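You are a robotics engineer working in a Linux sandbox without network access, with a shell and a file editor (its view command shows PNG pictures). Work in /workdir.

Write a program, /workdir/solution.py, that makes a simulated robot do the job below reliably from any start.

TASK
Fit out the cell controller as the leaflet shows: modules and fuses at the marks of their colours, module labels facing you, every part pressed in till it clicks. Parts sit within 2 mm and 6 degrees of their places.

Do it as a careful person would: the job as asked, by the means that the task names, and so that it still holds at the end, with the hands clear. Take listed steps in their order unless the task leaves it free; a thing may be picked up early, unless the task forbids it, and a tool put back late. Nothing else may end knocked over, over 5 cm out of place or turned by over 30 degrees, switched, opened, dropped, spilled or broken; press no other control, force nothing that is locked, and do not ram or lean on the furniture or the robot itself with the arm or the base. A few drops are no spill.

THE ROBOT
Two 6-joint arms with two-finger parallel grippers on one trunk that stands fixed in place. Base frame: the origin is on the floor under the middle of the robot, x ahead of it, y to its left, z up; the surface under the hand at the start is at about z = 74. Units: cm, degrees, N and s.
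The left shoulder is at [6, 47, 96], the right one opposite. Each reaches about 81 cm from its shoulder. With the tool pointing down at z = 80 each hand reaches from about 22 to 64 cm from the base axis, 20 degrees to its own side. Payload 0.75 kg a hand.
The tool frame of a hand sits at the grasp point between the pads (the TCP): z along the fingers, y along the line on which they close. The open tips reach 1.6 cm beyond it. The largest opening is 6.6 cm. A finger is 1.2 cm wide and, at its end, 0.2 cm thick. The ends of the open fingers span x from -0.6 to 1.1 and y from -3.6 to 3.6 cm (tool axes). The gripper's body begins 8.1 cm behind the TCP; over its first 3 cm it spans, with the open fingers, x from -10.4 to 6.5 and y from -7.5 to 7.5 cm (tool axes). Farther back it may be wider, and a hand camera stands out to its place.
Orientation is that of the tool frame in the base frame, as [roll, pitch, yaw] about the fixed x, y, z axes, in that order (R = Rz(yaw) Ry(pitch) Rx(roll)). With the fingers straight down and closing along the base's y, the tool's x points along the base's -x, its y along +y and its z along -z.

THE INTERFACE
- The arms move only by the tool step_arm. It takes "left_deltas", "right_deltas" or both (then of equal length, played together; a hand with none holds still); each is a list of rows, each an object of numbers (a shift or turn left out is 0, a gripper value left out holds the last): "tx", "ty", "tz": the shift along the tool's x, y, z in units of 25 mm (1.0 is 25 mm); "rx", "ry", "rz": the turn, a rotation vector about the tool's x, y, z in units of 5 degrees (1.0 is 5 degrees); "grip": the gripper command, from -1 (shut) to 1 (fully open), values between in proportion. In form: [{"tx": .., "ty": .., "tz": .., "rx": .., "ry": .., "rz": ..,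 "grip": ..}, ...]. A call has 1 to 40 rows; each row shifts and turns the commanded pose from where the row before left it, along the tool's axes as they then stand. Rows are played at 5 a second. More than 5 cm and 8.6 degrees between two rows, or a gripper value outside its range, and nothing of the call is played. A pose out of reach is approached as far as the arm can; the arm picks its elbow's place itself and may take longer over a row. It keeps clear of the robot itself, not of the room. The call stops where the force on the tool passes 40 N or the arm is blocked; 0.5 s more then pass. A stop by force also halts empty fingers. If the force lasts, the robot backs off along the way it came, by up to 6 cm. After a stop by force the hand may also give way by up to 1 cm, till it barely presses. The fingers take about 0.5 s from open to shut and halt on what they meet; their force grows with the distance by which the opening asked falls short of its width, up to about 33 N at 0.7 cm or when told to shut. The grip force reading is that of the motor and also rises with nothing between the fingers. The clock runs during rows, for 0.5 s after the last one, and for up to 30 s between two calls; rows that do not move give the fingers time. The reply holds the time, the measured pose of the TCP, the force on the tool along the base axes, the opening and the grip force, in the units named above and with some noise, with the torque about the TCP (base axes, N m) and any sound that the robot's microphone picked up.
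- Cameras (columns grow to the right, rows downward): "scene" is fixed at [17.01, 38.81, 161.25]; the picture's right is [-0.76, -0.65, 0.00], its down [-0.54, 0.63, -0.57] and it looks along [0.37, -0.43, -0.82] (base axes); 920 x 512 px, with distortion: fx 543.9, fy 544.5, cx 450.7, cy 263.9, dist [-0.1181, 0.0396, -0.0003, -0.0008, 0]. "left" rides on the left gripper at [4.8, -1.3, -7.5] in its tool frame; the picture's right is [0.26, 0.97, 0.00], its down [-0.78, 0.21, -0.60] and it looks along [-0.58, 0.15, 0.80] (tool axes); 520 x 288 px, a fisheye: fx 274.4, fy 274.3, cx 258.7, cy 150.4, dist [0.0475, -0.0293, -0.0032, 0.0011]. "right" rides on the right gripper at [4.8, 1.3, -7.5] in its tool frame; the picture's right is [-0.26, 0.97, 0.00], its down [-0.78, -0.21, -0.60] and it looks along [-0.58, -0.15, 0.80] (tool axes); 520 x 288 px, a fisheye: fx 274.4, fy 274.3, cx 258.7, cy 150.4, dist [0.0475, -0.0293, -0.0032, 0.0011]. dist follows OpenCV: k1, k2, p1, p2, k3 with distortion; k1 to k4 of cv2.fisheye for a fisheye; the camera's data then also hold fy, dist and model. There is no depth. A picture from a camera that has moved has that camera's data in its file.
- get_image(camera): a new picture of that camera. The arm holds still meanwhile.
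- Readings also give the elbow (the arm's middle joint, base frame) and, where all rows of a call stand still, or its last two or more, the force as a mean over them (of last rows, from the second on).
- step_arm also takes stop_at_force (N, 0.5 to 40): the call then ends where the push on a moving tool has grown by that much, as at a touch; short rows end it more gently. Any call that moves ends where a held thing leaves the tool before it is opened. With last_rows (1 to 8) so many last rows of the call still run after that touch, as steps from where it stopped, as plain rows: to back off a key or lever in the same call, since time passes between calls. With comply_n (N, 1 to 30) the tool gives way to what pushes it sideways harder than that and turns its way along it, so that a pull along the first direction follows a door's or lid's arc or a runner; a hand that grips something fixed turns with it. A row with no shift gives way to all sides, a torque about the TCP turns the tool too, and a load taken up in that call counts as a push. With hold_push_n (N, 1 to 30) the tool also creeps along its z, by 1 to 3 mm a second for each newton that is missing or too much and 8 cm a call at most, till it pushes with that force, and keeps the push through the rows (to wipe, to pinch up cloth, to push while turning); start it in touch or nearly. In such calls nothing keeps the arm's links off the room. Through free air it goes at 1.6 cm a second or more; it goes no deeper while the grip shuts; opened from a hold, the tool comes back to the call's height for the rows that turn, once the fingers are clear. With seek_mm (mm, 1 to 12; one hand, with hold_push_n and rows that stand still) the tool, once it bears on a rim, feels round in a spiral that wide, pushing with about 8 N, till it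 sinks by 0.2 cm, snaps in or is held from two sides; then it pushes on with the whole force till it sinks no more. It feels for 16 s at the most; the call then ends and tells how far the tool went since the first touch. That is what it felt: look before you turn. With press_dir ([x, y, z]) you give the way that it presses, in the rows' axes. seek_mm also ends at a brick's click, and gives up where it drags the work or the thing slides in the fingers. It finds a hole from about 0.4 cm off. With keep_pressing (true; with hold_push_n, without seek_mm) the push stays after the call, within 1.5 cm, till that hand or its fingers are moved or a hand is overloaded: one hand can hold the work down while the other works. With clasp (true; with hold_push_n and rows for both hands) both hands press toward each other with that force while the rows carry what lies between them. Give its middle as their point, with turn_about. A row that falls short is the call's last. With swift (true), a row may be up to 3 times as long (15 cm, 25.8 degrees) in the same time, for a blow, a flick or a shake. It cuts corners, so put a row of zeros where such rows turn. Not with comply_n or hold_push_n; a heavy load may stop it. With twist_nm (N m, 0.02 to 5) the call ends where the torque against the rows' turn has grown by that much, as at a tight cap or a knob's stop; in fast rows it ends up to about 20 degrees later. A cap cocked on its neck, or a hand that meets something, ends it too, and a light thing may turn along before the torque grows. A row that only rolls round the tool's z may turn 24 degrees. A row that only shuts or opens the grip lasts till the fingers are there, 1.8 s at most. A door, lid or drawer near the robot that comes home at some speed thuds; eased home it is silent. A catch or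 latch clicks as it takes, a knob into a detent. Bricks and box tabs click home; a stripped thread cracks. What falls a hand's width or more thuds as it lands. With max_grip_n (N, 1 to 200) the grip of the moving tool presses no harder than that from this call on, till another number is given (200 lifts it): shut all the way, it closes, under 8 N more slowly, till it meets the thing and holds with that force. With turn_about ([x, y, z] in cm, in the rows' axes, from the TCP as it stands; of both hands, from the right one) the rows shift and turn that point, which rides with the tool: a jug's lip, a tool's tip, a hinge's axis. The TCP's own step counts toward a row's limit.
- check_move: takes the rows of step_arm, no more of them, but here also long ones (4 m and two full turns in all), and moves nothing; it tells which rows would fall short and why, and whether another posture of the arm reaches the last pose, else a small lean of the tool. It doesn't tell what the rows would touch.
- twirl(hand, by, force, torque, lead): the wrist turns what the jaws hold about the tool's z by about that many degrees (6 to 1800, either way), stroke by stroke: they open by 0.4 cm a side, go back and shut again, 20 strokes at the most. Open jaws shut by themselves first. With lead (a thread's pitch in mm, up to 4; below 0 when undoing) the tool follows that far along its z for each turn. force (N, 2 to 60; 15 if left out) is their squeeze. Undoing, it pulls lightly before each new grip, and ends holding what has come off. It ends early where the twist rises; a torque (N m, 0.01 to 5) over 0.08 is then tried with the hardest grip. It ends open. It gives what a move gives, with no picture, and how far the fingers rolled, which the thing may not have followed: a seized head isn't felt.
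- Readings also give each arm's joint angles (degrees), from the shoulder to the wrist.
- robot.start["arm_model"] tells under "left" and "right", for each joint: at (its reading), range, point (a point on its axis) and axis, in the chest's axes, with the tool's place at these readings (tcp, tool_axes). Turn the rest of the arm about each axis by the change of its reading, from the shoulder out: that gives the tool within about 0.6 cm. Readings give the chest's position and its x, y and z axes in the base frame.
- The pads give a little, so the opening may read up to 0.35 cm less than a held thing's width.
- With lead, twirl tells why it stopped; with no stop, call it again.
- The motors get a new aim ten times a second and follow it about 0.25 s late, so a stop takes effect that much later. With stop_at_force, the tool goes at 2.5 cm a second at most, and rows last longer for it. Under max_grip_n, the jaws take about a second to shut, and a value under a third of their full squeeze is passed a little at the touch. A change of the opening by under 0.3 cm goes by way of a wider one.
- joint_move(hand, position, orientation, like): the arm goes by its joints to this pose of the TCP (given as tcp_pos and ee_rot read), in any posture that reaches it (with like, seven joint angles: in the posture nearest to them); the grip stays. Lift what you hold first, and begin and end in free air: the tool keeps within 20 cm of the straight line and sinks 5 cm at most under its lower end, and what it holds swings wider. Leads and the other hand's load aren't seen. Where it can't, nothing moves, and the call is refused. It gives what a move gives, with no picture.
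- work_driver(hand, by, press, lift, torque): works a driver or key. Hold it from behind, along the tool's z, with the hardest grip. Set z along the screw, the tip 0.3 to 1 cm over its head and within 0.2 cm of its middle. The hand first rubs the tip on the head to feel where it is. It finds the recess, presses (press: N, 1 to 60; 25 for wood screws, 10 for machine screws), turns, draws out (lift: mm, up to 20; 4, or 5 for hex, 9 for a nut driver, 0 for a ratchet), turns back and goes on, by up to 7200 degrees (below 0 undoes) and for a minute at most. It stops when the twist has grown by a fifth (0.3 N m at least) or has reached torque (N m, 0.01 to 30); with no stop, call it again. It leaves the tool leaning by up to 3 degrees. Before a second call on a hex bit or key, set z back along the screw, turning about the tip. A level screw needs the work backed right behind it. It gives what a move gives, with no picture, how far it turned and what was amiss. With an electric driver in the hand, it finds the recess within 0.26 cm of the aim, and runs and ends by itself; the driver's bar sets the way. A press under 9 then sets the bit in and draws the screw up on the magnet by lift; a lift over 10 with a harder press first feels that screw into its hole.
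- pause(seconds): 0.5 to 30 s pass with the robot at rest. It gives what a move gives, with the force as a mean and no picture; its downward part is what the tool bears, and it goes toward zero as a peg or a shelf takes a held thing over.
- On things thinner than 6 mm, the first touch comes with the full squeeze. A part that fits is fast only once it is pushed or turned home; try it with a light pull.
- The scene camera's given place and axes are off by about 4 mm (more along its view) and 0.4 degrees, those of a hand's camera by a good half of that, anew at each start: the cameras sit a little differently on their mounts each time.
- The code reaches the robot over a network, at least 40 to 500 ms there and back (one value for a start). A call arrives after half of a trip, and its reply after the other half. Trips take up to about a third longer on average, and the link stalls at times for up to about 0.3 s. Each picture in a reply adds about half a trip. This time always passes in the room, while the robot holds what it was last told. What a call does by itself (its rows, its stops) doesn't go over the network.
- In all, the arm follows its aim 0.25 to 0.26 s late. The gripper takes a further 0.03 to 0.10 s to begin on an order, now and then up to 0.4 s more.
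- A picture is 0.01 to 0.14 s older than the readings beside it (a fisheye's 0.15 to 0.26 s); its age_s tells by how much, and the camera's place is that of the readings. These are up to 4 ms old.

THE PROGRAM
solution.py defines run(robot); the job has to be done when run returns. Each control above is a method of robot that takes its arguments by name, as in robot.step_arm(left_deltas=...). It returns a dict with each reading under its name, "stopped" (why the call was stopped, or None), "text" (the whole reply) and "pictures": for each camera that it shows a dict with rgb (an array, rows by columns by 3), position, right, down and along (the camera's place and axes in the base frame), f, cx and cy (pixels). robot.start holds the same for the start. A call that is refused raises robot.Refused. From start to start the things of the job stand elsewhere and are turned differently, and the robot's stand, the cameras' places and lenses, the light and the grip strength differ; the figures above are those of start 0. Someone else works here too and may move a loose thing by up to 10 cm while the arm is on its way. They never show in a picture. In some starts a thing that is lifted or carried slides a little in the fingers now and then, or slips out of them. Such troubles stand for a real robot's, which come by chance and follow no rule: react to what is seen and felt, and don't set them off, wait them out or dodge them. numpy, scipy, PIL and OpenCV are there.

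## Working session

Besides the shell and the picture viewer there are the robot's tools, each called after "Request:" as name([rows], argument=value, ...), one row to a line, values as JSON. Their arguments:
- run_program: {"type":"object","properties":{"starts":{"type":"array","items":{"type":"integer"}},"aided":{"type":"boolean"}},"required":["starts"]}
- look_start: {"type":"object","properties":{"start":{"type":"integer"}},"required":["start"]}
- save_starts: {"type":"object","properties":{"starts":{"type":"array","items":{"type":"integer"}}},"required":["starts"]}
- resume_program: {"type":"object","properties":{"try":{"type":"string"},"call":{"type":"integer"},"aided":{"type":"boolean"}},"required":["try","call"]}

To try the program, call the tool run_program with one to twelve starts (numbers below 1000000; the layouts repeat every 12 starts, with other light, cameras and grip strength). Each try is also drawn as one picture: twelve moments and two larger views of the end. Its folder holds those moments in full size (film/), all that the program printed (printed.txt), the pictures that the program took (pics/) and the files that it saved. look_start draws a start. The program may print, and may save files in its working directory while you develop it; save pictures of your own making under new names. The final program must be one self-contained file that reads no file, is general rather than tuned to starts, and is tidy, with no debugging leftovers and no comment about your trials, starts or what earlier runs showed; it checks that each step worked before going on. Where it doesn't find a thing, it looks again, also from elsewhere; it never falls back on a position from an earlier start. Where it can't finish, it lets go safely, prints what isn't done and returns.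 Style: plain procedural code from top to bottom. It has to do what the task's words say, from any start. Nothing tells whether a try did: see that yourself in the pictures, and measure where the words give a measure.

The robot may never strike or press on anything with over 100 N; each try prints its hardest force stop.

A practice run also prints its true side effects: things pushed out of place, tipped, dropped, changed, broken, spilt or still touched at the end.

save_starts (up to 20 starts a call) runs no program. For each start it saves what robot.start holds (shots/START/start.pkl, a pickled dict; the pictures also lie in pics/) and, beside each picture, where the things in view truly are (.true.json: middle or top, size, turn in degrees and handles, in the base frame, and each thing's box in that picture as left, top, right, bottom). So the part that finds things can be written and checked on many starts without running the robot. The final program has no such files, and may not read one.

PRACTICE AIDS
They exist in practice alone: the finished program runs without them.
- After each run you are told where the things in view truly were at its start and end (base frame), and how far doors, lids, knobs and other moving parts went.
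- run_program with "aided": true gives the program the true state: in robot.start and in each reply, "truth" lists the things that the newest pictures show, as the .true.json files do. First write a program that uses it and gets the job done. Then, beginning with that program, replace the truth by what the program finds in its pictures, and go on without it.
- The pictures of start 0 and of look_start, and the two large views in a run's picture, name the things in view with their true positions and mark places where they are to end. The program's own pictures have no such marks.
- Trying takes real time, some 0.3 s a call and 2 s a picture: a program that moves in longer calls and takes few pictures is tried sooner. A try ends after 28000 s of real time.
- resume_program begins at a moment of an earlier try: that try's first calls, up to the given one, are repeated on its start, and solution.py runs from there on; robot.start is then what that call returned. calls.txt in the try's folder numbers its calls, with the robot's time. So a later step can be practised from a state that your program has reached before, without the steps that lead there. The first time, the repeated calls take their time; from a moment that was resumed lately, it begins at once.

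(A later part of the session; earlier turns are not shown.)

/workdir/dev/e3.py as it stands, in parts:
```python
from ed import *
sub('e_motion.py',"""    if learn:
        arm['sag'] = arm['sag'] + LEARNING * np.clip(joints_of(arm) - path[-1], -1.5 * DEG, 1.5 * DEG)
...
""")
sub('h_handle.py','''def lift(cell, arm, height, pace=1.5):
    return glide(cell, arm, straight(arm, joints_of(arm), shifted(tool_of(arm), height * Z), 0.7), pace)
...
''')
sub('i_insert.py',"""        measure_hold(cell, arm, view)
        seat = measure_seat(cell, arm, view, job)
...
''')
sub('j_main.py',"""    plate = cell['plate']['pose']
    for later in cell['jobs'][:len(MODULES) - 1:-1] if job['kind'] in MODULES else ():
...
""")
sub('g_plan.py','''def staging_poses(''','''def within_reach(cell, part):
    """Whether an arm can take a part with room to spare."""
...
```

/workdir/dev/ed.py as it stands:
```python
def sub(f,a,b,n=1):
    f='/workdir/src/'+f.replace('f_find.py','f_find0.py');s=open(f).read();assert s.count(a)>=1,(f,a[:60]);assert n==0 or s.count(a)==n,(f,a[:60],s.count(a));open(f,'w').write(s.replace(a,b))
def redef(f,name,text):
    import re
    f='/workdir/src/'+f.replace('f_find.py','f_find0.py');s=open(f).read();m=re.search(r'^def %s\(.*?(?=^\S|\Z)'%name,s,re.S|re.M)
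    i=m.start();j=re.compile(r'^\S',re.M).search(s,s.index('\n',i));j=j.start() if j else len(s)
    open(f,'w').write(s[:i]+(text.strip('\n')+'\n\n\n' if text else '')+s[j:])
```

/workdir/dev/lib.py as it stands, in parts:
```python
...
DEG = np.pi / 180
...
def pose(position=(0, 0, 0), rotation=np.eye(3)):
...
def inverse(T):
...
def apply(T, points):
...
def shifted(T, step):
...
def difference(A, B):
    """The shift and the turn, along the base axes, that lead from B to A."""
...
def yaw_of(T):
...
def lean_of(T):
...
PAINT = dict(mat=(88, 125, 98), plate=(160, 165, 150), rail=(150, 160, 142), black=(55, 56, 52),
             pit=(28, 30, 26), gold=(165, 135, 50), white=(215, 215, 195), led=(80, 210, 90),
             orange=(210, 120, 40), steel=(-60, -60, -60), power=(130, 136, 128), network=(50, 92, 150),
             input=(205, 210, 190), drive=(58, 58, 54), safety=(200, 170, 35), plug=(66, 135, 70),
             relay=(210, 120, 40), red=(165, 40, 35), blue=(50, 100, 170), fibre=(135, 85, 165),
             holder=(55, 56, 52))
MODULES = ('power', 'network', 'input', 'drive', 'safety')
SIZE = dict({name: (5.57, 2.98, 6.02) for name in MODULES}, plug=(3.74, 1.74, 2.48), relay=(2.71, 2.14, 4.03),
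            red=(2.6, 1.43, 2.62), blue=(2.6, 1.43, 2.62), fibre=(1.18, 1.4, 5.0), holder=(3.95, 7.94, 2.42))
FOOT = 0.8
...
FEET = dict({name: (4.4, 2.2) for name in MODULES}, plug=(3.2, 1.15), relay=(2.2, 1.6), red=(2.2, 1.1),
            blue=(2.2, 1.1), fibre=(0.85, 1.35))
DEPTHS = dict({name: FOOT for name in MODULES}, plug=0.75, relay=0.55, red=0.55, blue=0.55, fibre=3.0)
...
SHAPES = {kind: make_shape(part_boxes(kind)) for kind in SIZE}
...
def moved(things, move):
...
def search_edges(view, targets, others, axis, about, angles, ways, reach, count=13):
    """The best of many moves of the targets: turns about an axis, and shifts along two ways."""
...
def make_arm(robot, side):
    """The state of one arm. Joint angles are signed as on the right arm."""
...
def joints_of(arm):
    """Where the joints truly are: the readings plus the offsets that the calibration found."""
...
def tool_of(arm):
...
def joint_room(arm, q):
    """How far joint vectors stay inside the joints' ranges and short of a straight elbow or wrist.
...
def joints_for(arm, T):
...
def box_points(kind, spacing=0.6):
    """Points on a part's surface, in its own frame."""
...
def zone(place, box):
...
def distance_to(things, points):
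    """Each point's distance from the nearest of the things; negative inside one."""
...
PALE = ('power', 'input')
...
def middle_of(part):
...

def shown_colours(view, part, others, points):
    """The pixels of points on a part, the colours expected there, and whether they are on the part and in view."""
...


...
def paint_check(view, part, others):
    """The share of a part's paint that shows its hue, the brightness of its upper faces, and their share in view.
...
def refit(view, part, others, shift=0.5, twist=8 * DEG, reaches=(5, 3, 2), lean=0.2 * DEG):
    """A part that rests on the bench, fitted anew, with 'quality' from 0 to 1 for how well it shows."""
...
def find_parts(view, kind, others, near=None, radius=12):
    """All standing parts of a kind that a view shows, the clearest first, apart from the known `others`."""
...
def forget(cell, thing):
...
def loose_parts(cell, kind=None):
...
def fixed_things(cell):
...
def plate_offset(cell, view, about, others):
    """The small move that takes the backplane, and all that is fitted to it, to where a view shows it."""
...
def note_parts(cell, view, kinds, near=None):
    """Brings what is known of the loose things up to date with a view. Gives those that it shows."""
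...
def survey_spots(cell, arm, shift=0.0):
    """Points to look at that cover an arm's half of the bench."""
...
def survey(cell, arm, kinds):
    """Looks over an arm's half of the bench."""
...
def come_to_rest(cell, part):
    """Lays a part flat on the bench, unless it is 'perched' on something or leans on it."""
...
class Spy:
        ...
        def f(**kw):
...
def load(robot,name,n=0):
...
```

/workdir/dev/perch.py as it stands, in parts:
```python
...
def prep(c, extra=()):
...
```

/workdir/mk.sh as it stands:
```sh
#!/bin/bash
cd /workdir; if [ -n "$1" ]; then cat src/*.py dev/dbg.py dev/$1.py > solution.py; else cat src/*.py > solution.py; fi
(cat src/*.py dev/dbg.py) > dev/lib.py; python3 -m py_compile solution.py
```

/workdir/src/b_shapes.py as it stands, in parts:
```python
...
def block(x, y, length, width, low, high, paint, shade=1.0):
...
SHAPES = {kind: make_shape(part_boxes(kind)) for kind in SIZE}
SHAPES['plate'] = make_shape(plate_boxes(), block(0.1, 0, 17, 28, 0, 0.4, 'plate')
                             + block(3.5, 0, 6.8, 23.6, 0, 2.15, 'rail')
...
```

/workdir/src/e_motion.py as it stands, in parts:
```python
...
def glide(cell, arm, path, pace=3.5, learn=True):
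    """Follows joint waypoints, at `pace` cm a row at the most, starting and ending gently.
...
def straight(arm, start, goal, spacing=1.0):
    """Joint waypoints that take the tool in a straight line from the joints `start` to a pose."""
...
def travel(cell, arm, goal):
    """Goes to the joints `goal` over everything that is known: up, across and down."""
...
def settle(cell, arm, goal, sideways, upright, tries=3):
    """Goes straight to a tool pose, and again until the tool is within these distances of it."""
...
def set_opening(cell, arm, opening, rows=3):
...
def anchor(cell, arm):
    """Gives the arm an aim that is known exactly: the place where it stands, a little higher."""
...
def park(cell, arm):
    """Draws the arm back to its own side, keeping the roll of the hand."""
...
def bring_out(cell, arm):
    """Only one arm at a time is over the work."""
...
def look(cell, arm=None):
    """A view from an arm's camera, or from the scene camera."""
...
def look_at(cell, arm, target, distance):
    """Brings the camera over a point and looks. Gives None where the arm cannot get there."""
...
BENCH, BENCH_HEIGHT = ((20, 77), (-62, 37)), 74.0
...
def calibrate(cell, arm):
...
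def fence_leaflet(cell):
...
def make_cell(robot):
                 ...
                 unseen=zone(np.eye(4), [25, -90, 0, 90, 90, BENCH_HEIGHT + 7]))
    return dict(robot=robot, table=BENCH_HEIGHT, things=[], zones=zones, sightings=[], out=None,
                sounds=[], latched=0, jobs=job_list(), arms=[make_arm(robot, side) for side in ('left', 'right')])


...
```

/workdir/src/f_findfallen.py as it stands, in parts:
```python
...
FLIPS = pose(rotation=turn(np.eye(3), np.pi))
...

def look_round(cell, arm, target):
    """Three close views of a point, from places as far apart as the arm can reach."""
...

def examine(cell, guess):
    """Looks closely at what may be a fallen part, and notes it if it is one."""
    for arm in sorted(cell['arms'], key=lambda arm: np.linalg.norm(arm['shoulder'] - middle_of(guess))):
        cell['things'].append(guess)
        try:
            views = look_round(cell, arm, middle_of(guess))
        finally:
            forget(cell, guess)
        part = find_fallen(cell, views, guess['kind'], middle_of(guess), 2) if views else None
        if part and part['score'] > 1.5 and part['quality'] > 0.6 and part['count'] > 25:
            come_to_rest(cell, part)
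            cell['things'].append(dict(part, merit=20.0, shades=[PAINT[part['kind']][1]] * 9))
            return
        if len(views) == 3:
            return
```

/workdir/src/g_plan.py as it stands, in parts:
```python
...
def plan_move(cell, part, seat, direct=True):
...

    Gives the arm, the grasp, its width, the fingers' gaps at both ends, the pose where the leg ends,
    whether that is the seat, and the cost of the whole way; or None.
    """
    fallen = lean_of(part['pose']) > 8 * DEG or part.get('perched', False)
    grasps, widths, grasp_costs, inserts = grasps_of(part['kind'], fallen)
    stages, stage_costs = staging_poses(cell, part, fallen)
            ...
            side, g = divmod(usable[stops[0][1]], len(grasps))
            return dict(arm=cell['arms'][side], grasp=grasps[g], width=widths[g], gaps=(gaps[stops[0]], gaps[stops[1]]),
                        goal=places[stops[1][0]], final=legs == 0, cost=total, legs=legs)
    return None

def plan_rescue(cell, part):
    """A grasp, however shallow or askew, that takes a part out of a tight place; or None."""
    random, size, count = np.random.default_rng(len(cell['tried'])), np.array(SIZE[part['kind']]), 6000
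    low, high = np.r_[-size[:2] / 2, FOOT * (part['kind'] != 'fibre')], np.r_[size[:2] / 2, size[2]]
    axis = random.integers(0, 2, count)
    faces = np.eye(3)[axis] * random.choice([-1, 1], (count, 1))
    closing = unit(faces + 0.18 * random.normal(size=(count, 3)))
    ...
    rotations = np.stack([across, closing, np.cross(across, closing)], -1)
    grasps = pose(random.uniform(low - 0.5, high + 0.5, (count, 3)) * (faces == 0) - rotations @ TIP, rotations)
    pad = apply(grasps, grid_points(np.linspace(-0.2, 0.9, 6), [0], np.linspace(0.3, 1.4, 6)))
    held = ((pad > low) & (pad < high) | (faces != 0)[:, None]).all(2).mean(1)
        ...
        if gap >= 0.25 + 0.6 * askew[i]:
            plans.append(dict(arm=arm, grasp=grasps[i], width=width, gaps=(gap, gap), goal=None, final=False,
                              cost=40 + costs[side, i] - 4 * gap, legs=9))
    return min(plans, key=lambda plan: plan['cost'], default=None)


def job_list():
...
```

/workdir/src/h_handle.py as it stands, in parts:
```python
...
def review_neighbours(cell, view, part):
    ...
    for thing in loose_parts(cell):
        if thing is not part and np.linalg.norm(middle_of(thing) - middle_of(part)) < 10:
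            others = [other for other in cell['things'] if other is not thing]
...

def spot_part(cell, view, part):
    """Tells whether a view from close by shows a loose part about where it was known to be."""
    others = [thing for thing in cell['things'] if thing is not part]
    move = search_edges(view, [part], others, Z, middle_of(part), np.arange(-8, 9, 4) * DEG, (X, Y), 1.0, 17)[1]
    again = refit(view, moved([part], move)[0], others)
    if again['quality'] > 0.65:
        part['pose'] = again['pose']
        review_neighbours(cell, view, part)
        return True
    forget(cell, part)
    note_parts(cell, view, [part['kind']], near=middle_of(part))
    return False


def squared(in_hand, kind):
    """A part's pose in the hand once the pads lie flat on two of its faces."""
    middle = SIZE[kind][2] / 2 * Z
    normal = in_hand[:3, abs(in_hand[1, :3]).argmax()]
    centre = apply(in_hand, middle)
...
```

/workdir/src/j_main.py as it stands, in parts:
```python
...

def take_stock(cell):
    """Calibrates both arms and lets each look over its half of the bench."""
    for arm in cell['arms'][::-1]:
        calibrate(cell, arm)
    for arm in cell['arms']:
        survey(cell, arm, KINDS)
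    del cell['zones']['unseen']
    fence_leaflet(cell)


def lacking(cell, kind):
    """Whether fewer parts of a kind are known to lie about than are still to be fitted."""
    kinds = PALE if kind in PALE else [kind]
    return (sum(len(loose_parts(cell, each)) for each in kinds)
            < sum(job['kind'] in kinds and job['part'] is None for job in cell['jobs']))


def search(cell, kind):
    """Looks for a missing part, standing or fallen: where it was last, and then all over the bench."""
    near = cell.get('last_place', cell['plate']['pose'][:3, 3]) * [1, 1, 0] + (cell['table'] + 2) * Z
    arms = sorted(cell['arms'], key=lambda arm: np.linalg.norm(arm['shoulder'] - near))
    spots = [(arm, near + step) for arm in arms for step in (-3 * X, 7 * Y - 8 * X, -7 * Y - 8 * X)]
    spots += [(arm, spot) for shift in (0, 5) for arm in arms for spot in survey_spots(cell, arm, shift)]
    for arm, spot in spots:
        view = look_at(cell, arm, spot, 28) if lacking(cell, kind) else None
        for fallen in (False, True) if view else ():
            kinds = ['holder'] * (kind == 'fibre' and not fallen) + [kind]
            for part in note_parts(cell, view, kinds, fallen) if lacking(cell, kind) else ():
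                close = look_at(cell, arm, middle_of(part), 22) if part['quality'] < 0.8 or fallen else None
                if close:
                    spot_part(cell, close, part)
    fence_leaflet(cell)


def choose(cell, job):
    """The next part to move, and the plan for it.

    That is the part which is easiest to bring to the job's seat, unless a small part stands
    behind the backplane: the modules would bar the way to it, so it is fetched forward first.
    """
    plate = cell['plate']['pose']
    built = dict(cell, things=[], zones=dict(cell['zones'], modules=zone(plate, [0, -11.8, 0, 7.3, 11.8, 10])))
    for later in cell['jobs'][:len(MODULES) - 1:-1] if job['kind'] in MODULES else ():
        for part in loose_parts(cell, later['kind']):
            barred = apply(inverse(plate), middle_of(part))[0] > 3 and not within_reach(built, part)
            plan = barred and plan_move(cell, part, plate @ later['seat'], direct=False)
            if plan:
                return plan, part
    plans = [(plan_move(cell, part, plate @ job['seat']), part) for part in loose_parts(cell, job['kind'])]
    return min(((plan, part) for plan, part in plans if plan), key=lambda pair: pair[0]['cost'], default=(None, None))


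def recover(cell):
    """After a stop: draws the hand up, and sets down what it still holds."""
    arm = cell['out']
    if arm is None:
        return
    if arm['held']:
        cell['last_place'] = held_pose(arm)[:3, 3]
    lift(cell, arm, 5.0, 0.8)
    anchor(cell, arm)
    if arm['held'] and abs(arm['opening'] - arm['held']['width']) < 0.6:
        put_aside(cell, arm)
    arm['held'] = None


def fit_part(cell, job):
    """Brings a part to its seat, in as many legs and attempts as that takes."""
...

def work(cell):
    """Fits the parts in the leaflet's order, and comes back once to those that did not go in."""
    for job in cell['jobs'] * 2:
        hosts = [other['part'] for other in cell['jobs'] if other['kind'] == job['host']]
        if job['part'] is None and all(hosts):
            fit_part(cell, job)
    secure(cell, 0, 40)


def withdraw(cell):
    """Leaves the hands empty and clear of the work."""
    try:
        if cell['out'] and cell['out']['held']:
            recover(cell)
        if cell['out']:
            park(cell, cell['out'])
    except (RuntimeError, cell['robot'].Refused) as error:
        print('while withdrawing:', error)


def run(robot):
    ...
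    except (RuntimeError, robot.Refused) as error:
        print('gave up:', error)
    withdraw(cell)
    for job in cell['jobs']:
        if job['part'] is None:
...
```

```bash
cd /workdir/dev; python3 - <<'EOF'
from ed import sub,redef
sub('b_shapes.py',"block(0.1, 0, 17, 28, 0, 0.4, 'plate')","block(0.1, 0, 17, 28, -2, 0.36, 'plate')")
EOF
cd ..; ./mk.sh tr; cd dev; export OMP_NUM_THREADS=1 OPENBLAS_NUM_THREADS=1; time timeout 560 python3 pf.py  > pf.txt; sort -n pf.txt | grep -E "None|legs 9|fibre|red|blue"; python3 - <<'EOF'
from perch import *
R=pickle.load(open('perch.pkl','rb'))
# does the standing detector mistake fallen parts, and does refit confirm them?
for i,c in enumerate(C):
    cell,V=prep(c);p=dict((R[i][1] or R[i][0])[0]);come_to_rest(cell,p);k=c['kind'];false=[];qs=[]
    for v in V:
        if lean_of(p['pose'])>.3 or p['perched']:
            false+=[round(f['quality'],2) for f in find_parts(v,k,fixed_things(cell),middle_of(p),5) if distance_to(loose_parts(cell),middle_of(f))>0]
        if paint_check(v,p,cell['things'])[2]>.8:
            move = search_edges(v, [p], cell['things'], Z, middle_of(p), np.arange(-8, 9, 4) * DEG, (X, Y), 1.0, 17)[1]
            a=refit(v,moved([p],move)[0],cell['things'],lean=(3 if p['perched'] else .2)*DEG);qs.append(f"{a['quality']:.2f}/{np.linalg.norm(middle_of(a)-middle_of(p)):.1f}")
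    if false or not qs or min(float(q[:4]) for q in qs)<.7: print(i,k,p['perched'],round(lean_of(p['pose'])/DEG),'false',list(map(float,false)),'refit',qs)
EOF
```

```text
0 fibre perched t86 [-3.8  7.   1.1] [None, None] 2s
1 fibre bench t90 [-10.9   6.8   0.7] ['legs 1 cost 16 l w1.2 gap 0.70 pitch 30 to 0', 'legs 1 cost 14 l w1.2 gap 0.70 pitch 30 to 0'] 1s
3 plug perched t123 [3.9 2.  8. ] ['legs 9 cost 35 r w3.7 gap 1.00 pitch 51 to -1', 'legs 9 cost 35 r w3.7 gap 1.00 pitch 35 to -1'] 2s
9 red perched t142 [-1.2 -4.7  2.9] ['legs 2 cost 27 r w1.4 gap 1.00 pitch 38 to 180', 'legs 2 cost 27 r w1.4 gap 1.00 pitch 38 to 180'] 7s
10 blue perched t90 [ -2.2 -12.7   1.7] ['legs 1 cost 12 r w1.4 gap 0.70 pitch 0 to 90', 'legs 1 cost 14 r w1.4 gap 0.30 pitch 30 to 0'] 1s
11 fibre perched t79 [2.4 4.8 8.1] ['legs 1 cost 13 r w1.4 gap 1.00 pitch 49 to 0', 'legs 1 cost 13 r w1.4 gap 1.00 pitch 49 to 0'] 0s
12 fibre perched t83 [-0.9 -2.2  0.8] [None, None] 1s
16 plug perched t116 [-1.  -6.5  2.3] ['legs 9 cost 31 r w3.7 gap 1.00 pitch 7 to -1', 'legs 9 cost 32 r w3.7 gap 1.00 pitch 15 to -1'] 5s
20 red perched t90 [-5.2 -7.3  1.8] ['legs 9 cost 33 r w1.4 gap 1.00 pitch 6 to -1', 'legs 9 cost 33 r w1.4 gap 1.00 pitch 3 to -1'] 4s
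21 blue bench t90 [  1.1 -20.8   0.7] ['legs 1 cost 13 r w2.6 gap 1.00 pitch 45 to 0', 'legs 1 cost 13 r w2.6 gap 1.00 pitch 45 to 0'] 0s
22 fibre perched t137 [-1.8  5.4  2.2] ['legs 9 cost 32 r w1.4 gap 1.00 pitch 27 to -1', 'legs 9 cost 32 r w1.4 gap 1.00 pitch 39 to -1'] 12s
23 fibre perched t86 [-2.8  2.   1. ] [None, None] 2s
31 red perched t89 [-1.2 -6.8  2. ] [None, None] 3s
32 blue bench t90 [ -4.8 -18.5   0.7] ['legs 0 cost 10 r w2.6 gap 0.30 pitch 45 to 0', 'legs 1 cost 12 r w2.6 gap 1.00 pitch 45 to 0'] 0s
33 fibre perched t86 [5.3 2.5 8.1] ['legs 1 cost 17 l w1.2 gap 1.00 pitch 41 to 0', 'legs 1 cost 19 l w1.2 gap 1.00 pitch 41 to 0'] 0s
34 fibre perched t94 [-10.4   0.3   0.8] ['legs 2 cost 28 l w1.2 gap 0.30 pitch 18 to 90', 'legs 2 cost 28 l w1.2 gap 0.30 pitch 18 to 90'] 1s
35 plug perched t129 [3.9 7.2 8. ] ['legs 9 cost 37 l w3.7 gap 0.70 pitch 47 to -1', 'legs 9 cost 35 l w3.7 gap 1.00 pitch 55 to -1'] 3s
42 red bench t180 [-16.2  -8.    1.3] ['legs 2 cost 24 r w1.4 gap 0.30 pitch 45 to 90', 'legs 1 cost 18 r w1.4 gap 0.30 pitch 45 to 90'] 2s
43 blue bench t90 [-13.2  -7.1   0.7] ['legs 1 cost 12 r w2.6 gap 1.00 pitch 45 to 0', 'legs 0 cost 10 r w2.6 gap 0.30 pitch 45 to 0'] 0s
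44 network perched t19 [3.4 5.3 4.8] ['legs 9 cost 35 r w5.6 gap 0.51 pitch 51 to -1'] 2s
50 red perched t88 [-1.6 -2.6  1.7] ['legs 9 cost 34 r w1.4 gap 1.00 pitch 28 to -1', 'legs 9 cost 33 r w1.4 gap 0.30 pitch 20 to -1'] 5s
51 blue perched t142 [-1.2 -9.5  2.9] ['legs 2 cost 27 r w1.4 gap 1.00 pitch 38 to 180', 'legs 2 cost 27 r w1.4 gap 1.00 pitch 38 to 180'] 7s
53 network bench t180 [13.4 -2.3  3. ] ['legs 9 cost 35 r w5.6 gap 0.51 pitch 46 to -1'] 0s
58 red bench t90 [-16.1  -1.5   1.3] ['legs 0 cost 3 r w1.4 gap 1.00 pitch 45 to 0', 'legs 1 cost 9 r w1.4 gap 1.00 pitch 45 to 0'] 0s
59 blue bench t90 [-17.5  -4.2   0.7] ['legs 1 cost 11 r w2.6 gap 1.00 pitch 30 to 0', 'legs 1 cost 12 r w2.6 gap 1.00 pitch 30 to 0'] 0s
60 fibre perched t82 [1.7 3.8 7.9] ['legs 1 cost 11 l w1.4 gap 1.00 pitch 52 to 0', 'legs 1 cost 11 l w1.4 gap 1.00 pitch 52 to 0'] 0s
61 fibre perched t127 [-1.1  5.4  1.5] ['legs 9 cost 41 l w1.2 gap 0.45 pitch 44 to -1', None] 3s
69 red perched t88 [-1.1 -4.9  1.5] ['legs 1 cost 15 r w2.6 gap 1.00 pitch 22 to 90', 'legs 2 cost 21 r w2.6 gap 1.00 pitch 22 to 90'] 1s
70 blue perched t178 [-7.8 -4.4  1.8] ['legs 2 cost 27 r w2.6 gap 1.00 pitch 2 to 180', 'legs 2 cost 27 r w2.6 gap 1.00 pitch 2 to 180'] 5s
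76 red perched t136 [-1.1 -4.4  2.9] ['legs 2 cost 29 r w1.4 gap 0.45 pitch 44 to 180', 'legs 2 cost 29 r w1.4 gap 0.70 pitch 44 to 180'] 5s
77 blue perched t114 [-1.1 -9.2  2.6] ['legs 2 cost 22 r w1.4 gap 1.00 pitch 36 to 90', 'legs 1 cost 16 r w1.4 gap 0.30 pitch 21 to 90'] 1s
0 fibre True 86 false [] refit ['0.62/0.1', '0.86/0.1', '0.78/0.0']
1 fibre False 90 false [] refit ['0.90/0.2', '0.56/0.2', '0.81/0.3']
4 plug True 97 false [] refit ['0.77/0.1', '0.63/0.1']
12 fibre True 83 false [] refit ['0.63/0.3', '0.91/0.0']
13 plug False 90 false [] refit ['0.64/0.2']
16 plug True 116 false [] refit ['0.82/0.0', '0.70/0.2', '0.64/0.0']
17 relay False 90 false [0.65] refit ['0.85/0.0']
19 relay False 90 false [0.66, 0.58] refit ['0.90/0.1', '0.91/0.0']
20 red True 90 false [] refit ['0.00/0.0', '0.85/0.0']
21 blue False 90 false [0.64, 0.6] refit ['0.86/0.3', '0.96/0.3']
22 fibre True 137 false [] refit []
30 relay False 93 false [0.64] refit ['0.50/1.0', '0.00/0.7', '0.36/0.4']
31 red True 89 false [] refit ['0.85/0.1', '0.54/0.2']
32 blue False 90 false [0.63, 0.69] refit ['0.86/0.1', '0.97/0.1']
34 fibre True 94 false [] refit ['0.85/0.2', '0.56/0.1']
35 plug True 129 false [] refit ['0.67/0.1', '0.77/0.2', '0.74/0.2']
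39 relay False 180 false [] refit ['0.24/0.3']
40 relay False 90 false [0.72, 0.67, 0.62] refit ['0.97/0.2', '0.91/0.2']
42 red False 180 false [] refit ['0.00/0.2', '0.00/0.3']
43 blue False 90 false [0.68, 0.66] refit ['0.74/0.3', '0.81/0.4']
47 relay False 90 false [0.66, 0.64, 0.55] refit ['0.95/0.1', '0.96/0.3']
51 blue True 142 false [] refit ['0.00/0.2', '0.74/0.1']
53 network False 180 false [] refit []
55 relay False 90 false [0.64] refit ['0.91/0.2', '0.80/0.1', '0.89/0.4']
56 relay False 90 false [0.55] refit ['0.87/0.4', '0.79/0.1', '0.86/0.3']
58 red False 90 false [0.57, 0.9, 0.6] refit ['0.66/0.3', '0.72/0.2', '0.96/0.3']
59 blue False 90 false [0.56, 0.82] refit ['0.95/0.4', '0.75/0.3']
61 fibre True 127 false [] refit ['0.44/0.8']
62 plug True 92 false [] refit ['0.82/0.1', '0.83/0.1', '0.59/0.0']
66 relay False 90 false [0.55, 0.69] refit ['0.98/0.1', '0.95/0.0', '0.89/0.0']
67 relay False 90 false [0.66] refit ['0.75/0.1', '0.91/0.1', '0.95/0.1']
70 blue True 178 false [] refit ['0.00/0.1', '0.85/0.1', '0.91/0.0']
73 safety True 98 false [] refit ['0.65/0.5', '0.66/0.3', '0.71/0.1']
75 relay False 90 false [0.62] refit ['0.91/0.1', '0.79/0.1']
real	1m3.913s
user	2m1.419s
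sys	0m0.941s
```

```bash
cd /workdir/dev; python3 - <<'EOF'
from ed import sub,redef
F,G,H,I,J='f_findfallen.py','g_plan.py','h_handle.py','i_insert.py','j_main.py'
redef(F,'examine','''
def examine(cell, guess):
    """Looks closely at what may be a fallen part. Notes it, and tells so, if it is one."""
    for arm in arms_by_distance(cell, middle_of(guess)):
        cell['zones']['guess'] = zone(guess['pose'], SHAPES[guess['kind']]['bounds'])
        views = look_round(cell, arm, middle_of(guess))
        del cell['zones']['guess']
        part = find_fallen(cell, views, guess['kind'], middle_of(guess), 2) if views else None
        if part and part['score'] > 1.5 and part['quality'] > 0.6 and part['count'] > 25:
            come_to_rest(cell, part)
            cell['things'].append(dict(part, merit=20.0, shades=[PAINT[part['kind']][1]] * 9, examined=True))
            return True
        if len(views) == 3:
            break
    return False
''')
sub(F,"def look_round(","""def arms_by_distance(cell, point):
    return sorted(cell['arms'], key=lambda arm: np.linalg.norm(arm['shoulder'] - point))


def look_round(""")
sub('f_find.py',"def shown_colours(","""def has_fallen(part):
    return lean_of(part['pose']) > 8 * DEG or part.get('perched', False)


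def shown_colours(""")
sub(G,"    fallen = lean_of(part['pose']) > 8 * DEG or part.get('perched', False)\n","    fallen = has_fallen(part)\n")
sub(G,"goal=places[stops[1][0]], final=legs == 0, cost=total, legs=legs)","start=places[0], goal=places[stops[1][0]], final=legs == 0, cost=total, brush=0.0)")
sub(G,"""    random, size, count = np.random.default_rng(len(cell['tried'])), np.array(SIZE[part['kind']]), 6000
    low, high = np.r_[-size[:2] / 2, FOOT * (part['kind'] != 'fibre')], np.r_[size[:2] / 2, size[2]]
    axis = random.integers(0, 2, count)
""","""    random, size, count = cell['random'], np.array(SIZE[part['kind']]), 9000
    low, high = np.r_[-size[:2] / 2, FOOT * (part['kind'] != 'fibre')], np.r_[size[:2] / 2, size[2]]
    axis = random.choice(np.flatnonzero(size < 5.8), count)
""")
sub(G,"""    grasps = pose(random.uniform(low - 0.5, high + 0.5, (count, 3)) * (faces == 0) - rotations @ TIP, rotations)
""","""    points = np.where(faces == 0, random.uniform(low - 0.5, high + 0.5, (count, 3)), size[2] / 2 * Z)
    grasps = pose(points - rotations @ TIP, rotations)
""")
sub(G,"""            plans.append(dict(arm=arm, grasp=grasps[i], width=width, gaps=(gap, gap), goal=None, final=False,
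                              cost=40 + costs[side, i] - 4 * gap, legs=9))
    return min(plans, key=lambda plan: plan['cost'], default=None)
""","""            plans.append(dict(arm=arm, grasp=grasps[i], width=width, gaps=(gap, gap), start=part['pose'], goal=None,
                              final=False, cost=50 + costs[side, i] - 4 * gap + 2 * (axis[i] == 2), brush=0.25))
    return cheapest(plans)


def plan_part(cell, part, seat):
    \"\"\"The best plan for a part. One that looks alike from both ends is taken as lying the handier way round.\"\"\"
    plans, poses = [], [part['pose']]
    if part['kind'] not in MODULES and (has_fallen(part) or abs(yaw_of(part['pose'])) > 60 * DEG):
        poses.append(part['pose'] @ FLIPS[2])
    for start in poses:
        part['pose'] = start
        plans.append(plan_move(cell, part, seat, direct=not part.get('perched')))
    return cheapest(plans) or plan_rescue(cell, part)
""")
sub(G,"def plan_rescue(","""def cheapest(plans):
    return min(filter(None, plans), key=lambda plan: plan['cost'], default=None)


def plan_rescue(""")
sub(G,"return dict(arm=cell['arms'][side], grasp=grasps[g], width=widths[g], gaps=(gaps[stops[0]], gaps[stops[1]]),\n                        start=places[0], goal=places[stops[1][0]], final=legs == 0, cost=total, brush=0.0)",
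 "return dict(part=part, start=places[0], arm=cell['arms'][side], grasp=grasps[g], width=widths[g],\n                        gaps=(gaps[stops[0]], gaps[stops[1]]), brush=0.0,\n                        goal=places[stops[1][0]], final=legs == 0, cost=total)")
sub(G,"""dict(arm=arm, grasp=grasps[i], width=width, gaps=(gap, gap), start=part['pose'], goal=None,
                              final=False, cost=50 + costs[side, i] - 4 * gap + 2 * (axis[i] == 2), brush=0.25))""","""dict(part=part, start=part['pose'], arm=arm, grasp=grasps[i], width=width, gaps=(gap, gap),
                              brush=0.25, goal=None, final=False, cost=50 + costs[side, i] - 4 * gap + axis[i] // 2))""")
sub(G,"""    Gives the arm, the grasp, its width, the fingers' gaps at both ends, the pose where the leg ends,
    whether that is the seat, and the cost of the whole way; or None.""","""    The plan holds the arm, the grasp, its width, the fingers' gaps at both ends, the pose where the leg ends,
    whether that is the seat, and the cost of the whole way. Gives None where there is no way.""")
redef(H,'spot_part','''
def spot_part(cell, view, part):
    """Tells whether a view from close by shows a loose part about where it was known to be.

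    A fallen part may show poorly in one view, so one that has just been examined from all sides is trusted.
    """
    others, trusted = [thing for thing in cell['things'] if thing is not part], part.pop('examined', False)
    reach, lean = (0.3, 3 * DEG) if part.get('perched') else (1.0, 0.2 * DEG)
    move = search_edges(view, [part], others, Z, middle_of(part), np.arange(-8, 9, 4) * DEG, (X, Y), reach, 17)[1]
    again = refit(view, moved([part], move)[0], others, lean=lean)
    if again['quality'] > 0.65:
        part['pose'] = again['pose']
        review_neighbours(cell, view, part)
    elif not trusted:
        forget(cell, part)
        note_parts(cell, view, [] if has_fallen(part) else [part['kind']], near=middle_of(part))
    return again['quality'] > 0.65 or trusted
''')
redef(H,'pick','''
def pick(cell, plan):
    """Takes a loose part as planned. Tells whether the hand holds it; a part that it misses is forgotten."""
    arm, part, grasp, width = plan['arm'], plan['part'], plan['grasp'], plan['width']
    part['pose'], tool = plan['start'], plan['start'] @ grasp
    tip = apply(tool, TIP)[2]
    over = apply(part['pose'], box_points(part['kind']))[:, 2].max() + 1.3 - tip
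    bring_out(cell, arm)
    arm['grip'] = min(width + 3.0, 6.6) / 3.3 - 1
    travel(cell, arm, joints_for(arm, shifted(tool, max(over + 0.7, cell['table'] + SAFE_HEIGHT - tip) * Z)))
    view = look(cell, arm)
    offset = plate_offset(cell, view, middle_of(part), loose_parts(cell)) if part.get('perched') else np.eye(4)
    if not spot_part(cell, dict(view, camera=inverse(offset) @ view['camera']), part):
        return False
    gap = widest_gap(cell, arm, part['pose'] @ grasp, width, [part], plan['brush'])
    tool = offset @ part['pose'] @ grasp
    if not gap or joint_room(arm, joints_for(arm, tool)) < 2 * DEG:
        return False
    arm['grip'] = min(width + 2 * gap, 6.6) / 3.3 - 1
    settle(cell, arm, shifted(tool, over * Z), 0.1 + 0.15 * gap, 0.4)
    forget(cell, part)
    glide(cell, arm, straight(arm, joints_of(arm), tool), 0.8, learn=False)
    if tool_of(arm)[2, 3] < tool[2, 3] + 0.6:
        settle(cell, arm, tool, 0.3, 0.2, 2)
        in_hand = squared(inverse(tool_of(arm)) @ offset @ part['pose'], part['kind'])
        set_opening(cell, arm, 0, 4)
        if width - 0.5 < arm['opening'] < width + 0.2:
            arm['held'] = dict(part, in_hand=in_hand, width=width, perched=False)
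            lift(cell, arm, 3.0, 0.8)
            return True
        set_opening(cell, arm, width + 2 * gap)
    lift(cell, arm, over + 1)
    return False
''')
sub(H,"if thing is not part and np.linalg.norm(","if thing is not part and not has_fallen(thing) and np.linalg.norm(")
sub('e_motion.py',"""    return dict(robot=robot, table=BENCH_HEIGHT, things=[], zones=zones, sightings=[], out=None,
                sounds=[], latched=0, jobs=job_list(), arms=[make_arm(robot, side) for side in ('left', 'right')])""",
"""    return dict(robot=robot, table=BENCH_HEIGHT, things=[], zones=zones, sightings=[], out=None, stopped=False,
                sounds=[], latched=0, jobs=job_list(), arms=[make_arm(robot, side) for side in ('left', 'right')],
                vain_searches=dict.fromkeys(FEET, 0), random=np.random.default_rng(0))""")
redef(J,'take_stock','''
def take_stock(cell):
    """Calibrates both arms and lets each look over its half of the bench."""
    for arm in cell['arms'][::-1]:
        calibrate(cell, arm)
    for arm in cell['arms']:
        survey(cell, arm, KINDS)
    del cell['zones']['unseen']
    fence_leaflet(cell)
    cell['last_place'] = cell['plate']['pose'][:3, 3]
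    if not any(lacking(cell, kind) for kind in PALE):
        for part in loose_parts(cell):
            part['shades'] = [PAINT[part['kind']][1]] * 9
''')
redef(J,'lacking','''
def lacking(cell, kind):
    """Whether fewer parts of a kind are known to lie about than are still to be fitted."""
    return len(loose_parts(cell, kind)) < sum(job['kind'] == kind and job['part'] is None for job in cell['jobs'])
''')
redef(J,'search','''
def search(cell, kind):
    """Looks for missing parts of a kind, in any pose: round where one was last, and then all over the bench."""
    near = cell['last_place'] * [1, 1, 0] + (cell['table'] + 3) * Z
    arms = arms_by_distance(cell, near)
    rounds = [(arm, near + [-X, 7 * Y - 6 * X, -7 * Y - 6 * X]) for arm in arms]
    rounds += [(arm, survey_spots(cell, arm, shift)[i:i + 3]) for shift in (0, 5) for arm in arms for i in (0, 3, 6)]
    for arm, spots in rounds:
        views = list(filter(None, (look_at(cell, arm, spot, 28) for spot in spots)))
        for view in views:
            note_parts(cell, view, ['holder', 'fibre'] if kind == 'fibre' else [])
        while views and lacking(cell, kind):
            guess = find_fallen(cell, views, kind, near, 3)
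            if guess['score'] < 0.8 or guess['quality'] < 0.4 or not examine(cell, guess):
                break
        if not lacking(cell, kind):
            return fence_leaflet(cell)
    cell['vain_searches'][kind] += 1
''')
redef(J,'choose','''
def choose(cell, job):
    """The plan for the next move, or None.

    It is for the part which is easiest to bring to the job's seat, unless a small part stands
    behind the backplane: the modules would bar the way to it, so it is fetched forward first.
    """
    plate = cell['plate']['pose']
    built = dict(cell, things=[], zones=dict(cell['zones'], modules=zone(plate, [0, -11.8, 0, 7.3, 11.8, 10])))
    for later in cell['jobs'][:len(MODULES) - 1:-1] if job['kind'] in MODULES else ():
        for part in loose_parts(cell, later['kind']):
            barred = apply(inverse(plate), middle_of(part))[0] > 3 and not within_reach(built, part)
            plan = barred and plan_move(cell, part, plate @ later['seat'], direct=False)
            if plan:
                return plan
    parts = loose_parts(cell, job['kind'])
    in_the_way = [part for part in parts if part.get('perched')]
    return cheapest(plan_part(cell, part, plate @ job['seat']) for part in in_the_way or parts)


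def adopt(cell, job):
    """Counts a part that has come to stand in the job's seat as fitted, though it may not have clicked."""
    seat = cell['plate']['pose'] @ job['seat']
    for part in loose_parts(cell, job['kind']):
        for flip in [np.eye(4)] + [FLIPS[2]] * (job['kind'] not in MODULES):
            off = difference(part['pose'] @ flip, seat)
            if np.hypot(*off[:2]) < 0.3 and off[2] < 0.5 * DEPTHS[job['kind']] and np.linalg.norm(off[3:]) < 6 * DEG:
                forget(cell, part)
                job['part'], job['doubt'] = dict(kind=job['kind'], pose=seat), 30.0
                return cell['things'].append(job['part'])
''')
redef(J,'recover','''
def recover(cell):
    """After a stop: draws the hand up, and sets down what it still holds."""
    arm = cell['out']
    cell['zones'].pop('guess', None)
    if cell['stopped'] and arm:
        if arm['held']:
            cell['last_place'] = held_pose(arm)[:3, 3]
        lift(cell, arm, 5.0, 0.8)
        anchor(cell, arm)
        if arm['held'] and abs(arm['opening'] - arm['held']['width']) < 0.6:
            put_aside(cell, arm)
        arm['held'] = None
    cell['stopped'] = False
''')
redef(J,'fit_part','''
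def move_once(cell, job):
    """Finds what is missing, and takes a part one leg of its way to the job's seat."""
    for kind, count in cell['vain_searches'].items():
        if lacking(cell, kind) and count < (3 if kind == job['kind'] else 1):
            search(cell, kind)
    adopt(cell, job)
    plan = None if job['part'] else choose(cell, job)
    if plan is None:
        for part in [] if job['part'] else loose_parts(cell, job['kind']):
            cell['last_place'] = middle_of(part)
            forget(cell, part)
        return
    arm, gap, cell['last_place'] = plan['arm'], plan['gaps'][1], middle_of(plan['part'])
    if not pick(cell, plan):
        return
    if plan['goal'] is not None and not plan['final']:
        set_down(cell, arm, plan['goal'], gap)
    elif not (plan['final'] and insert(cell, arm, job, gap)):
        put_aside(cell, arm)


def fit_part(cell, job):
    """Brings a part to its seat, in as many legs and attempts as that takes, and sees that all has clicked."""
    accepted = max(0, unlatched(cell))
    for _ in range(16):
        try:
            recover(cell)
            if job['part']:
                suspect(cell, job, 0.4 if job['kind'] in MODULES else 0.1)
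                return secure(cell, accepted, 10)
            move_once(cell, job)
        except (RuntimeError, cell['robot'].Refused) as error:
            print('%s: %s' % (job['name'], error))
            cell['stopped'] = True
''')
redef(J,'work','''
def work(cell):
    """Fits the parts in the leaflet's order, comes back to those that did not go in, and presses all home."""
    for job in cell['jobs'] * 2:
        hosts = [other['part'] for other in cell['jobs'] if other['kind'] == job['host']]
        if job['part'] is None and all(hosts):
            fit_part(cell, job)
    for _ in range(3):
        try:
            recover(cell)
            secure(cell, 0, 15)
        except (RuntimeError, cell['robot'].Refused) as error:
            print('while pressing:', error)
            cell['stopped'] = True
''')
redef(J,'withdraw','''
def withdraw(cell):
    """Leaves the hands empty and clear of the work."""
    for _ in range(3):
        try:
            recover(cell)
            return park(cell, cell['out']) if cell['out'] else None
        except (RuntimeError, cell['robot'].Refused) as error:
            print('while withdrawing:', error)
            cell['stopped'] = True
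''')
sub(J,"        print('gave up:', error)\n","        print('gave up:', error)\n        cell['stopped'] = True\n")
EOF
cd ..; sed -n '/^def set_down/,/^# ---/p' src/i_insert.py
```

```text
def set_down(cell, arm, goal, gap):
    """Stands the held part on the bench."""
    carry_over(cell, arm, shifted(goal, 1.8 * Z))
    measure_hold(cell, arm, look(cell, arm))
    move_part(cell, arm, shifted(goal, 0.7 * Z), 0.8, learn=True)
    move_part(cell, arm, shifted(goal, -0.45 * Z), 0.3)
    let_go(cell, arm, gap, dict(arm['held'], pose=pose([*held_pose(arm)[:2, 3], goal[2, 3]], goal[:3, :3])))


def put_aside(cell, arm):
    """Sets the held part down on the free place that the arm reaches best."""
    part = arm['held']
    stages, costs = staging_poses(cell, part, True)
    tools = stages @ inverse(part['in_hand'])
    costs = costs + posture_costs(cell, arm, tools) + 5 * (stages[:, 2, 2] < 0.9)
    for i in np.argsort(costs)[:min(40, np.isfinite(costs).sum())]:
        gap = widest_gap(cell, arm, tools[i], part['width'], [part])
        if gap:
            return set_down(cell, arm, stages[i], gap)
    low = pose(stages[0][:3, 3], held_pose(arm)[:3, :3])
    hanging = np.vstack([apply(low, box_points(part['kind'])), apply(low @ inverse(part['in_hand']), FINGER_POINTS)])
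    set_down(cell, arm, shifted(low, (cell['table'] + 0.3 - hanging[:, 2].min()) * Z), 0.7)


# ---------------------------------------------------------------- pressing from above
```

```bash
cd /workdir; ls; wc -l src/*.py; cat mk.sh; cat src/j_main.py
```

```text
__pycache__
dev
mk.sh
pics
runs
shots
solution.py
src
start0
v
    71 src/a_head.py
   131 src/b_shapes.py
   229 src/c_vision.py
   177 src/d_kin.py
   313 src/e_motion.py
   235 src/f_find0.py
   213 src/f_findfallen.py
   205 src/g_plan.py
   128 src/h_handle.py
   214 src/i_insert.py
   168 src/j_main.py
  2084 total
#!/bin/bash
cd /workdir; if [ -n "$1" ]; then cat src/*.py dev/dbg.py dev/$1.py > solution.py; else cat src/*.py > solution.py; fi
(cat src/*.py dev/dbg.py) > dev/lib.py; python3 -m py_compile solution.py
# ---------------------------------------------------------------- the job

KINDS = ('power', 'network', 'drive', 'safety', 'holder', 'fibre', 'relay', 'plug', 'red', 'blue')


def take_stock(cell):
    """Calibrates both arms and lets each look over its half of the bench."""
    for arm in cell['arms'][::-1]:
        calibrate(cell, arm)
    for arm in cell['arms']:
        survey(cell, arm, KINDS)
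    del cell['zones']['unseen']
    fence_leaflet(cell)
    cell['last_place'] = cell['plate']['pose'][:3, 3]
    if not any(lacking(cell, kind) for kind in PALE):
        for part in loose_parts(cell):
            part['shades'] = [PAINT[part['kind']][1]] * 9


def lacking(cell, kind):
    """Whether fewer parts of a kind are known to lie about than are still to be fitted."""
    return len(loose_parts(cell, kind)) < sum(job['kind'] == kind and job['part'] is None for job in cell['jobs'])


def search(cell, kind):
    """Looks for missing parts of a kind, in any pose: round where one was last, and then all over the bench."""
    near = cell['last_place'] * [1, 1, 0] + (cell['table'] + 3) * Z
    arms = arms_by_distance(cell, near)
    rounds = [(arm, near + [-X, 7 * Y - 6 * X, -7 * Y - 6 * X]) for arm in arms]
    rounds += [(arm, survey_spots(cell, arm, shift)[i:i + 3]) for shift in (0, 5) for arm in arms for i in (0, 3, 6)]
    for arm, spots in rounds:
        views = list(filter(None, (look_at(cell, arm, spot, 28) for spot in spots)))
        for view in views:
            note_parts(cell, view, ['holder', 'fibre'] if kind == 'fibre' else [])
        while views and lacking(cell, kind):
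            guess = find_fallen(cell, views, kind, near, 3)
            if guess['score'] < 0.8 or guess['quality'] < 0.4 or not examine(cell, guess):
                break
        if not lacking(cell, kind):
            return fence_leaflet(cell)
    cell['vain_searches'][kind] += 1


def choose(cell, job):
    """The plan for the next move, or None.

    It is for the part which is easiest to bring to the job's seat, unless a small part stands
    behind the backplane: the modules would bar the way to it, so it is fetched forward first.
    """
    plate = cell['plate']['pose']
    built = dict(cell, things=[], zones=dict(cell['zones'], modules=zone(plate, [0, -11.8, 0, 7.3, 11.8, 10])))
    for later in cell['jobs'][:len(MODULES) - 1:-1] if job['kind'] in MODULES else ():
        for part in loose_parts(cell, later['kind']):
            barred = apply(inverse(plate), middle_of(part))[0] > 3 and not within_reach(built, part)
            plan = barred and plan_move(cell, part, plate @ later['seat'], direct=False)
            if plan:
                return plan
    parts = loose_parts(cell, job['kind'])
    in_the_way = [part for part in parts if part.get('perched')]
    return cheapest(plan_part(cell, part, plate @ job['seat']) for part in in_the_way or parts)


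def adopt(cell, job):
    """Counts a part that has come to stand in the job's seat as fitted, though it may not have clicked."""
    seat = cell['plate']['pose'] @ job['seat']
    for part in loose_parts(cell, job['kind']):
        for flip in [np.eye(4)] + [FLIPS[2]] * (job['kind'] not in MODULES):
            off = difference(part['pose'] @ flip, seat)
            if np.hypot(*off[:2]) < 0.3 and off[2] < 0.5 * DEPTHS[job['kind']] and np.linalg.norm(off[3:]) < 6 * DEG:
                forget(cell, part)
                job['part'], job['doubt'] = dict(kind=job['kind'], pose=seat), 30.0
                return cell['things'].append(job['part'])


def recover(cell):
    """After a stop: draws the hand up, and sets down what it still holds."""
    arm = cell['out']
    cell['zones'].pop('guess', None)
    if cell['stopped'] and arm:
        if arm['held']:
            cell['last_place'] = held_pose(arm)[:3, 3]
        lift(cell, arm, 5.0, 0.8)
        anchor(cell, arm)
        if arm['held'] and abs(arm['opening'] - arm['held']['width']) < 0.6:
            put_aside(cell, arm)
        arm['held'] = None
    cell['stopped'] = False


def move_once(cell, job):
    """Finds what is missing, and takes a part one leg of its way to the job's seat."""
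    for kind, count in cell['vain_searches'].items():
        if lacking(cell, kind) and count < (3 if kind == job['kind'] else 1):
            search(cell, kind)
    adopt(cell, job)
    plan = None if job['part'] else choose(cell, job)
    if plan is None:
        for part in [] if job['part'] else loose_parts(cell, job['kind']):
            cell['last_place'] = middle_of(part)
            forget(cell, part)
        return
    arm, gap, cell['last_place'] = plan['arm'], plan['gaps'][1], middle_of(plan['part'])
    if not pick(cell, plan):
        return
    if plan['goal'] is not None and not plan['final']:
        set_down(cell, arm, plan['goal'], gap)
    elif not (plan['final'] and insert(cell, arm, job, gap)):
        put_aside(cell, arm)


def fit_part(cell, job):
    """Brings a part to its seat, in as many legs and attempts as that takes, and sees that all has clicked."""
    accepted = max(0, unlatched(cell))
    for _ in range(16):
        try:
            recover(cell)
            if job['part']:
                suspect(cell, job, 0.4 if job['kind'] in MODULES else 0.1)
                return secure(cell, accepted, 10)
            move_once(cell, job)
        except (RuntimeError, cell['robot'].Refused) as error:
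            print('%s: %s' % (job['name'], error))
            cell['stopped'] = True


def work(cell):
    """Fits the parts in the leaflet's order, comes back to those that did not go in, and presses all home."""
    for job in cell['jobs'] * 2:
        hosts = [other['part'] for other in cell['jobs'] if other['kind'] == job['host']]
        if job['part'] is None and all(hosts):
            fit_part(cell, job)
    for _ in range(3):
        try:
            recover(cell)
            secure(cell, 0, 15)
        except (RuntimeError, cell['robot'].Refused) as error:
            print('while pressing:', error)
            cell['stopped'] = True


def withdraw(cell):
    """Leaves the hands empty and clear of the work."""
    for _ in range(3):
        try:
            recover(cell)
            return park(cell, cell['out']) if cell['out'] else None
        except (RuntimeError, cell['robot'].Refused) as error:
            print('while withdrawing:', error)
            cell['stopped'] = True


def run(robot):
    cell = make_cell(robot)
    try:
        open_cell(cell)
        take_stock(cell)
        work(cell)
    except (RuntimeError, robot.Refused) as error:
        print('gave up:', error)
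        cell['stopped'] = True
    withdraw(cell)
    for job in cell['jobs']:
        if job['part'] is None:
            print('not fitted:', job['name'])
    if unlatched(cell) > 0:
        print('parts in their seats that were not heard to click:', unlatched(cell))
```

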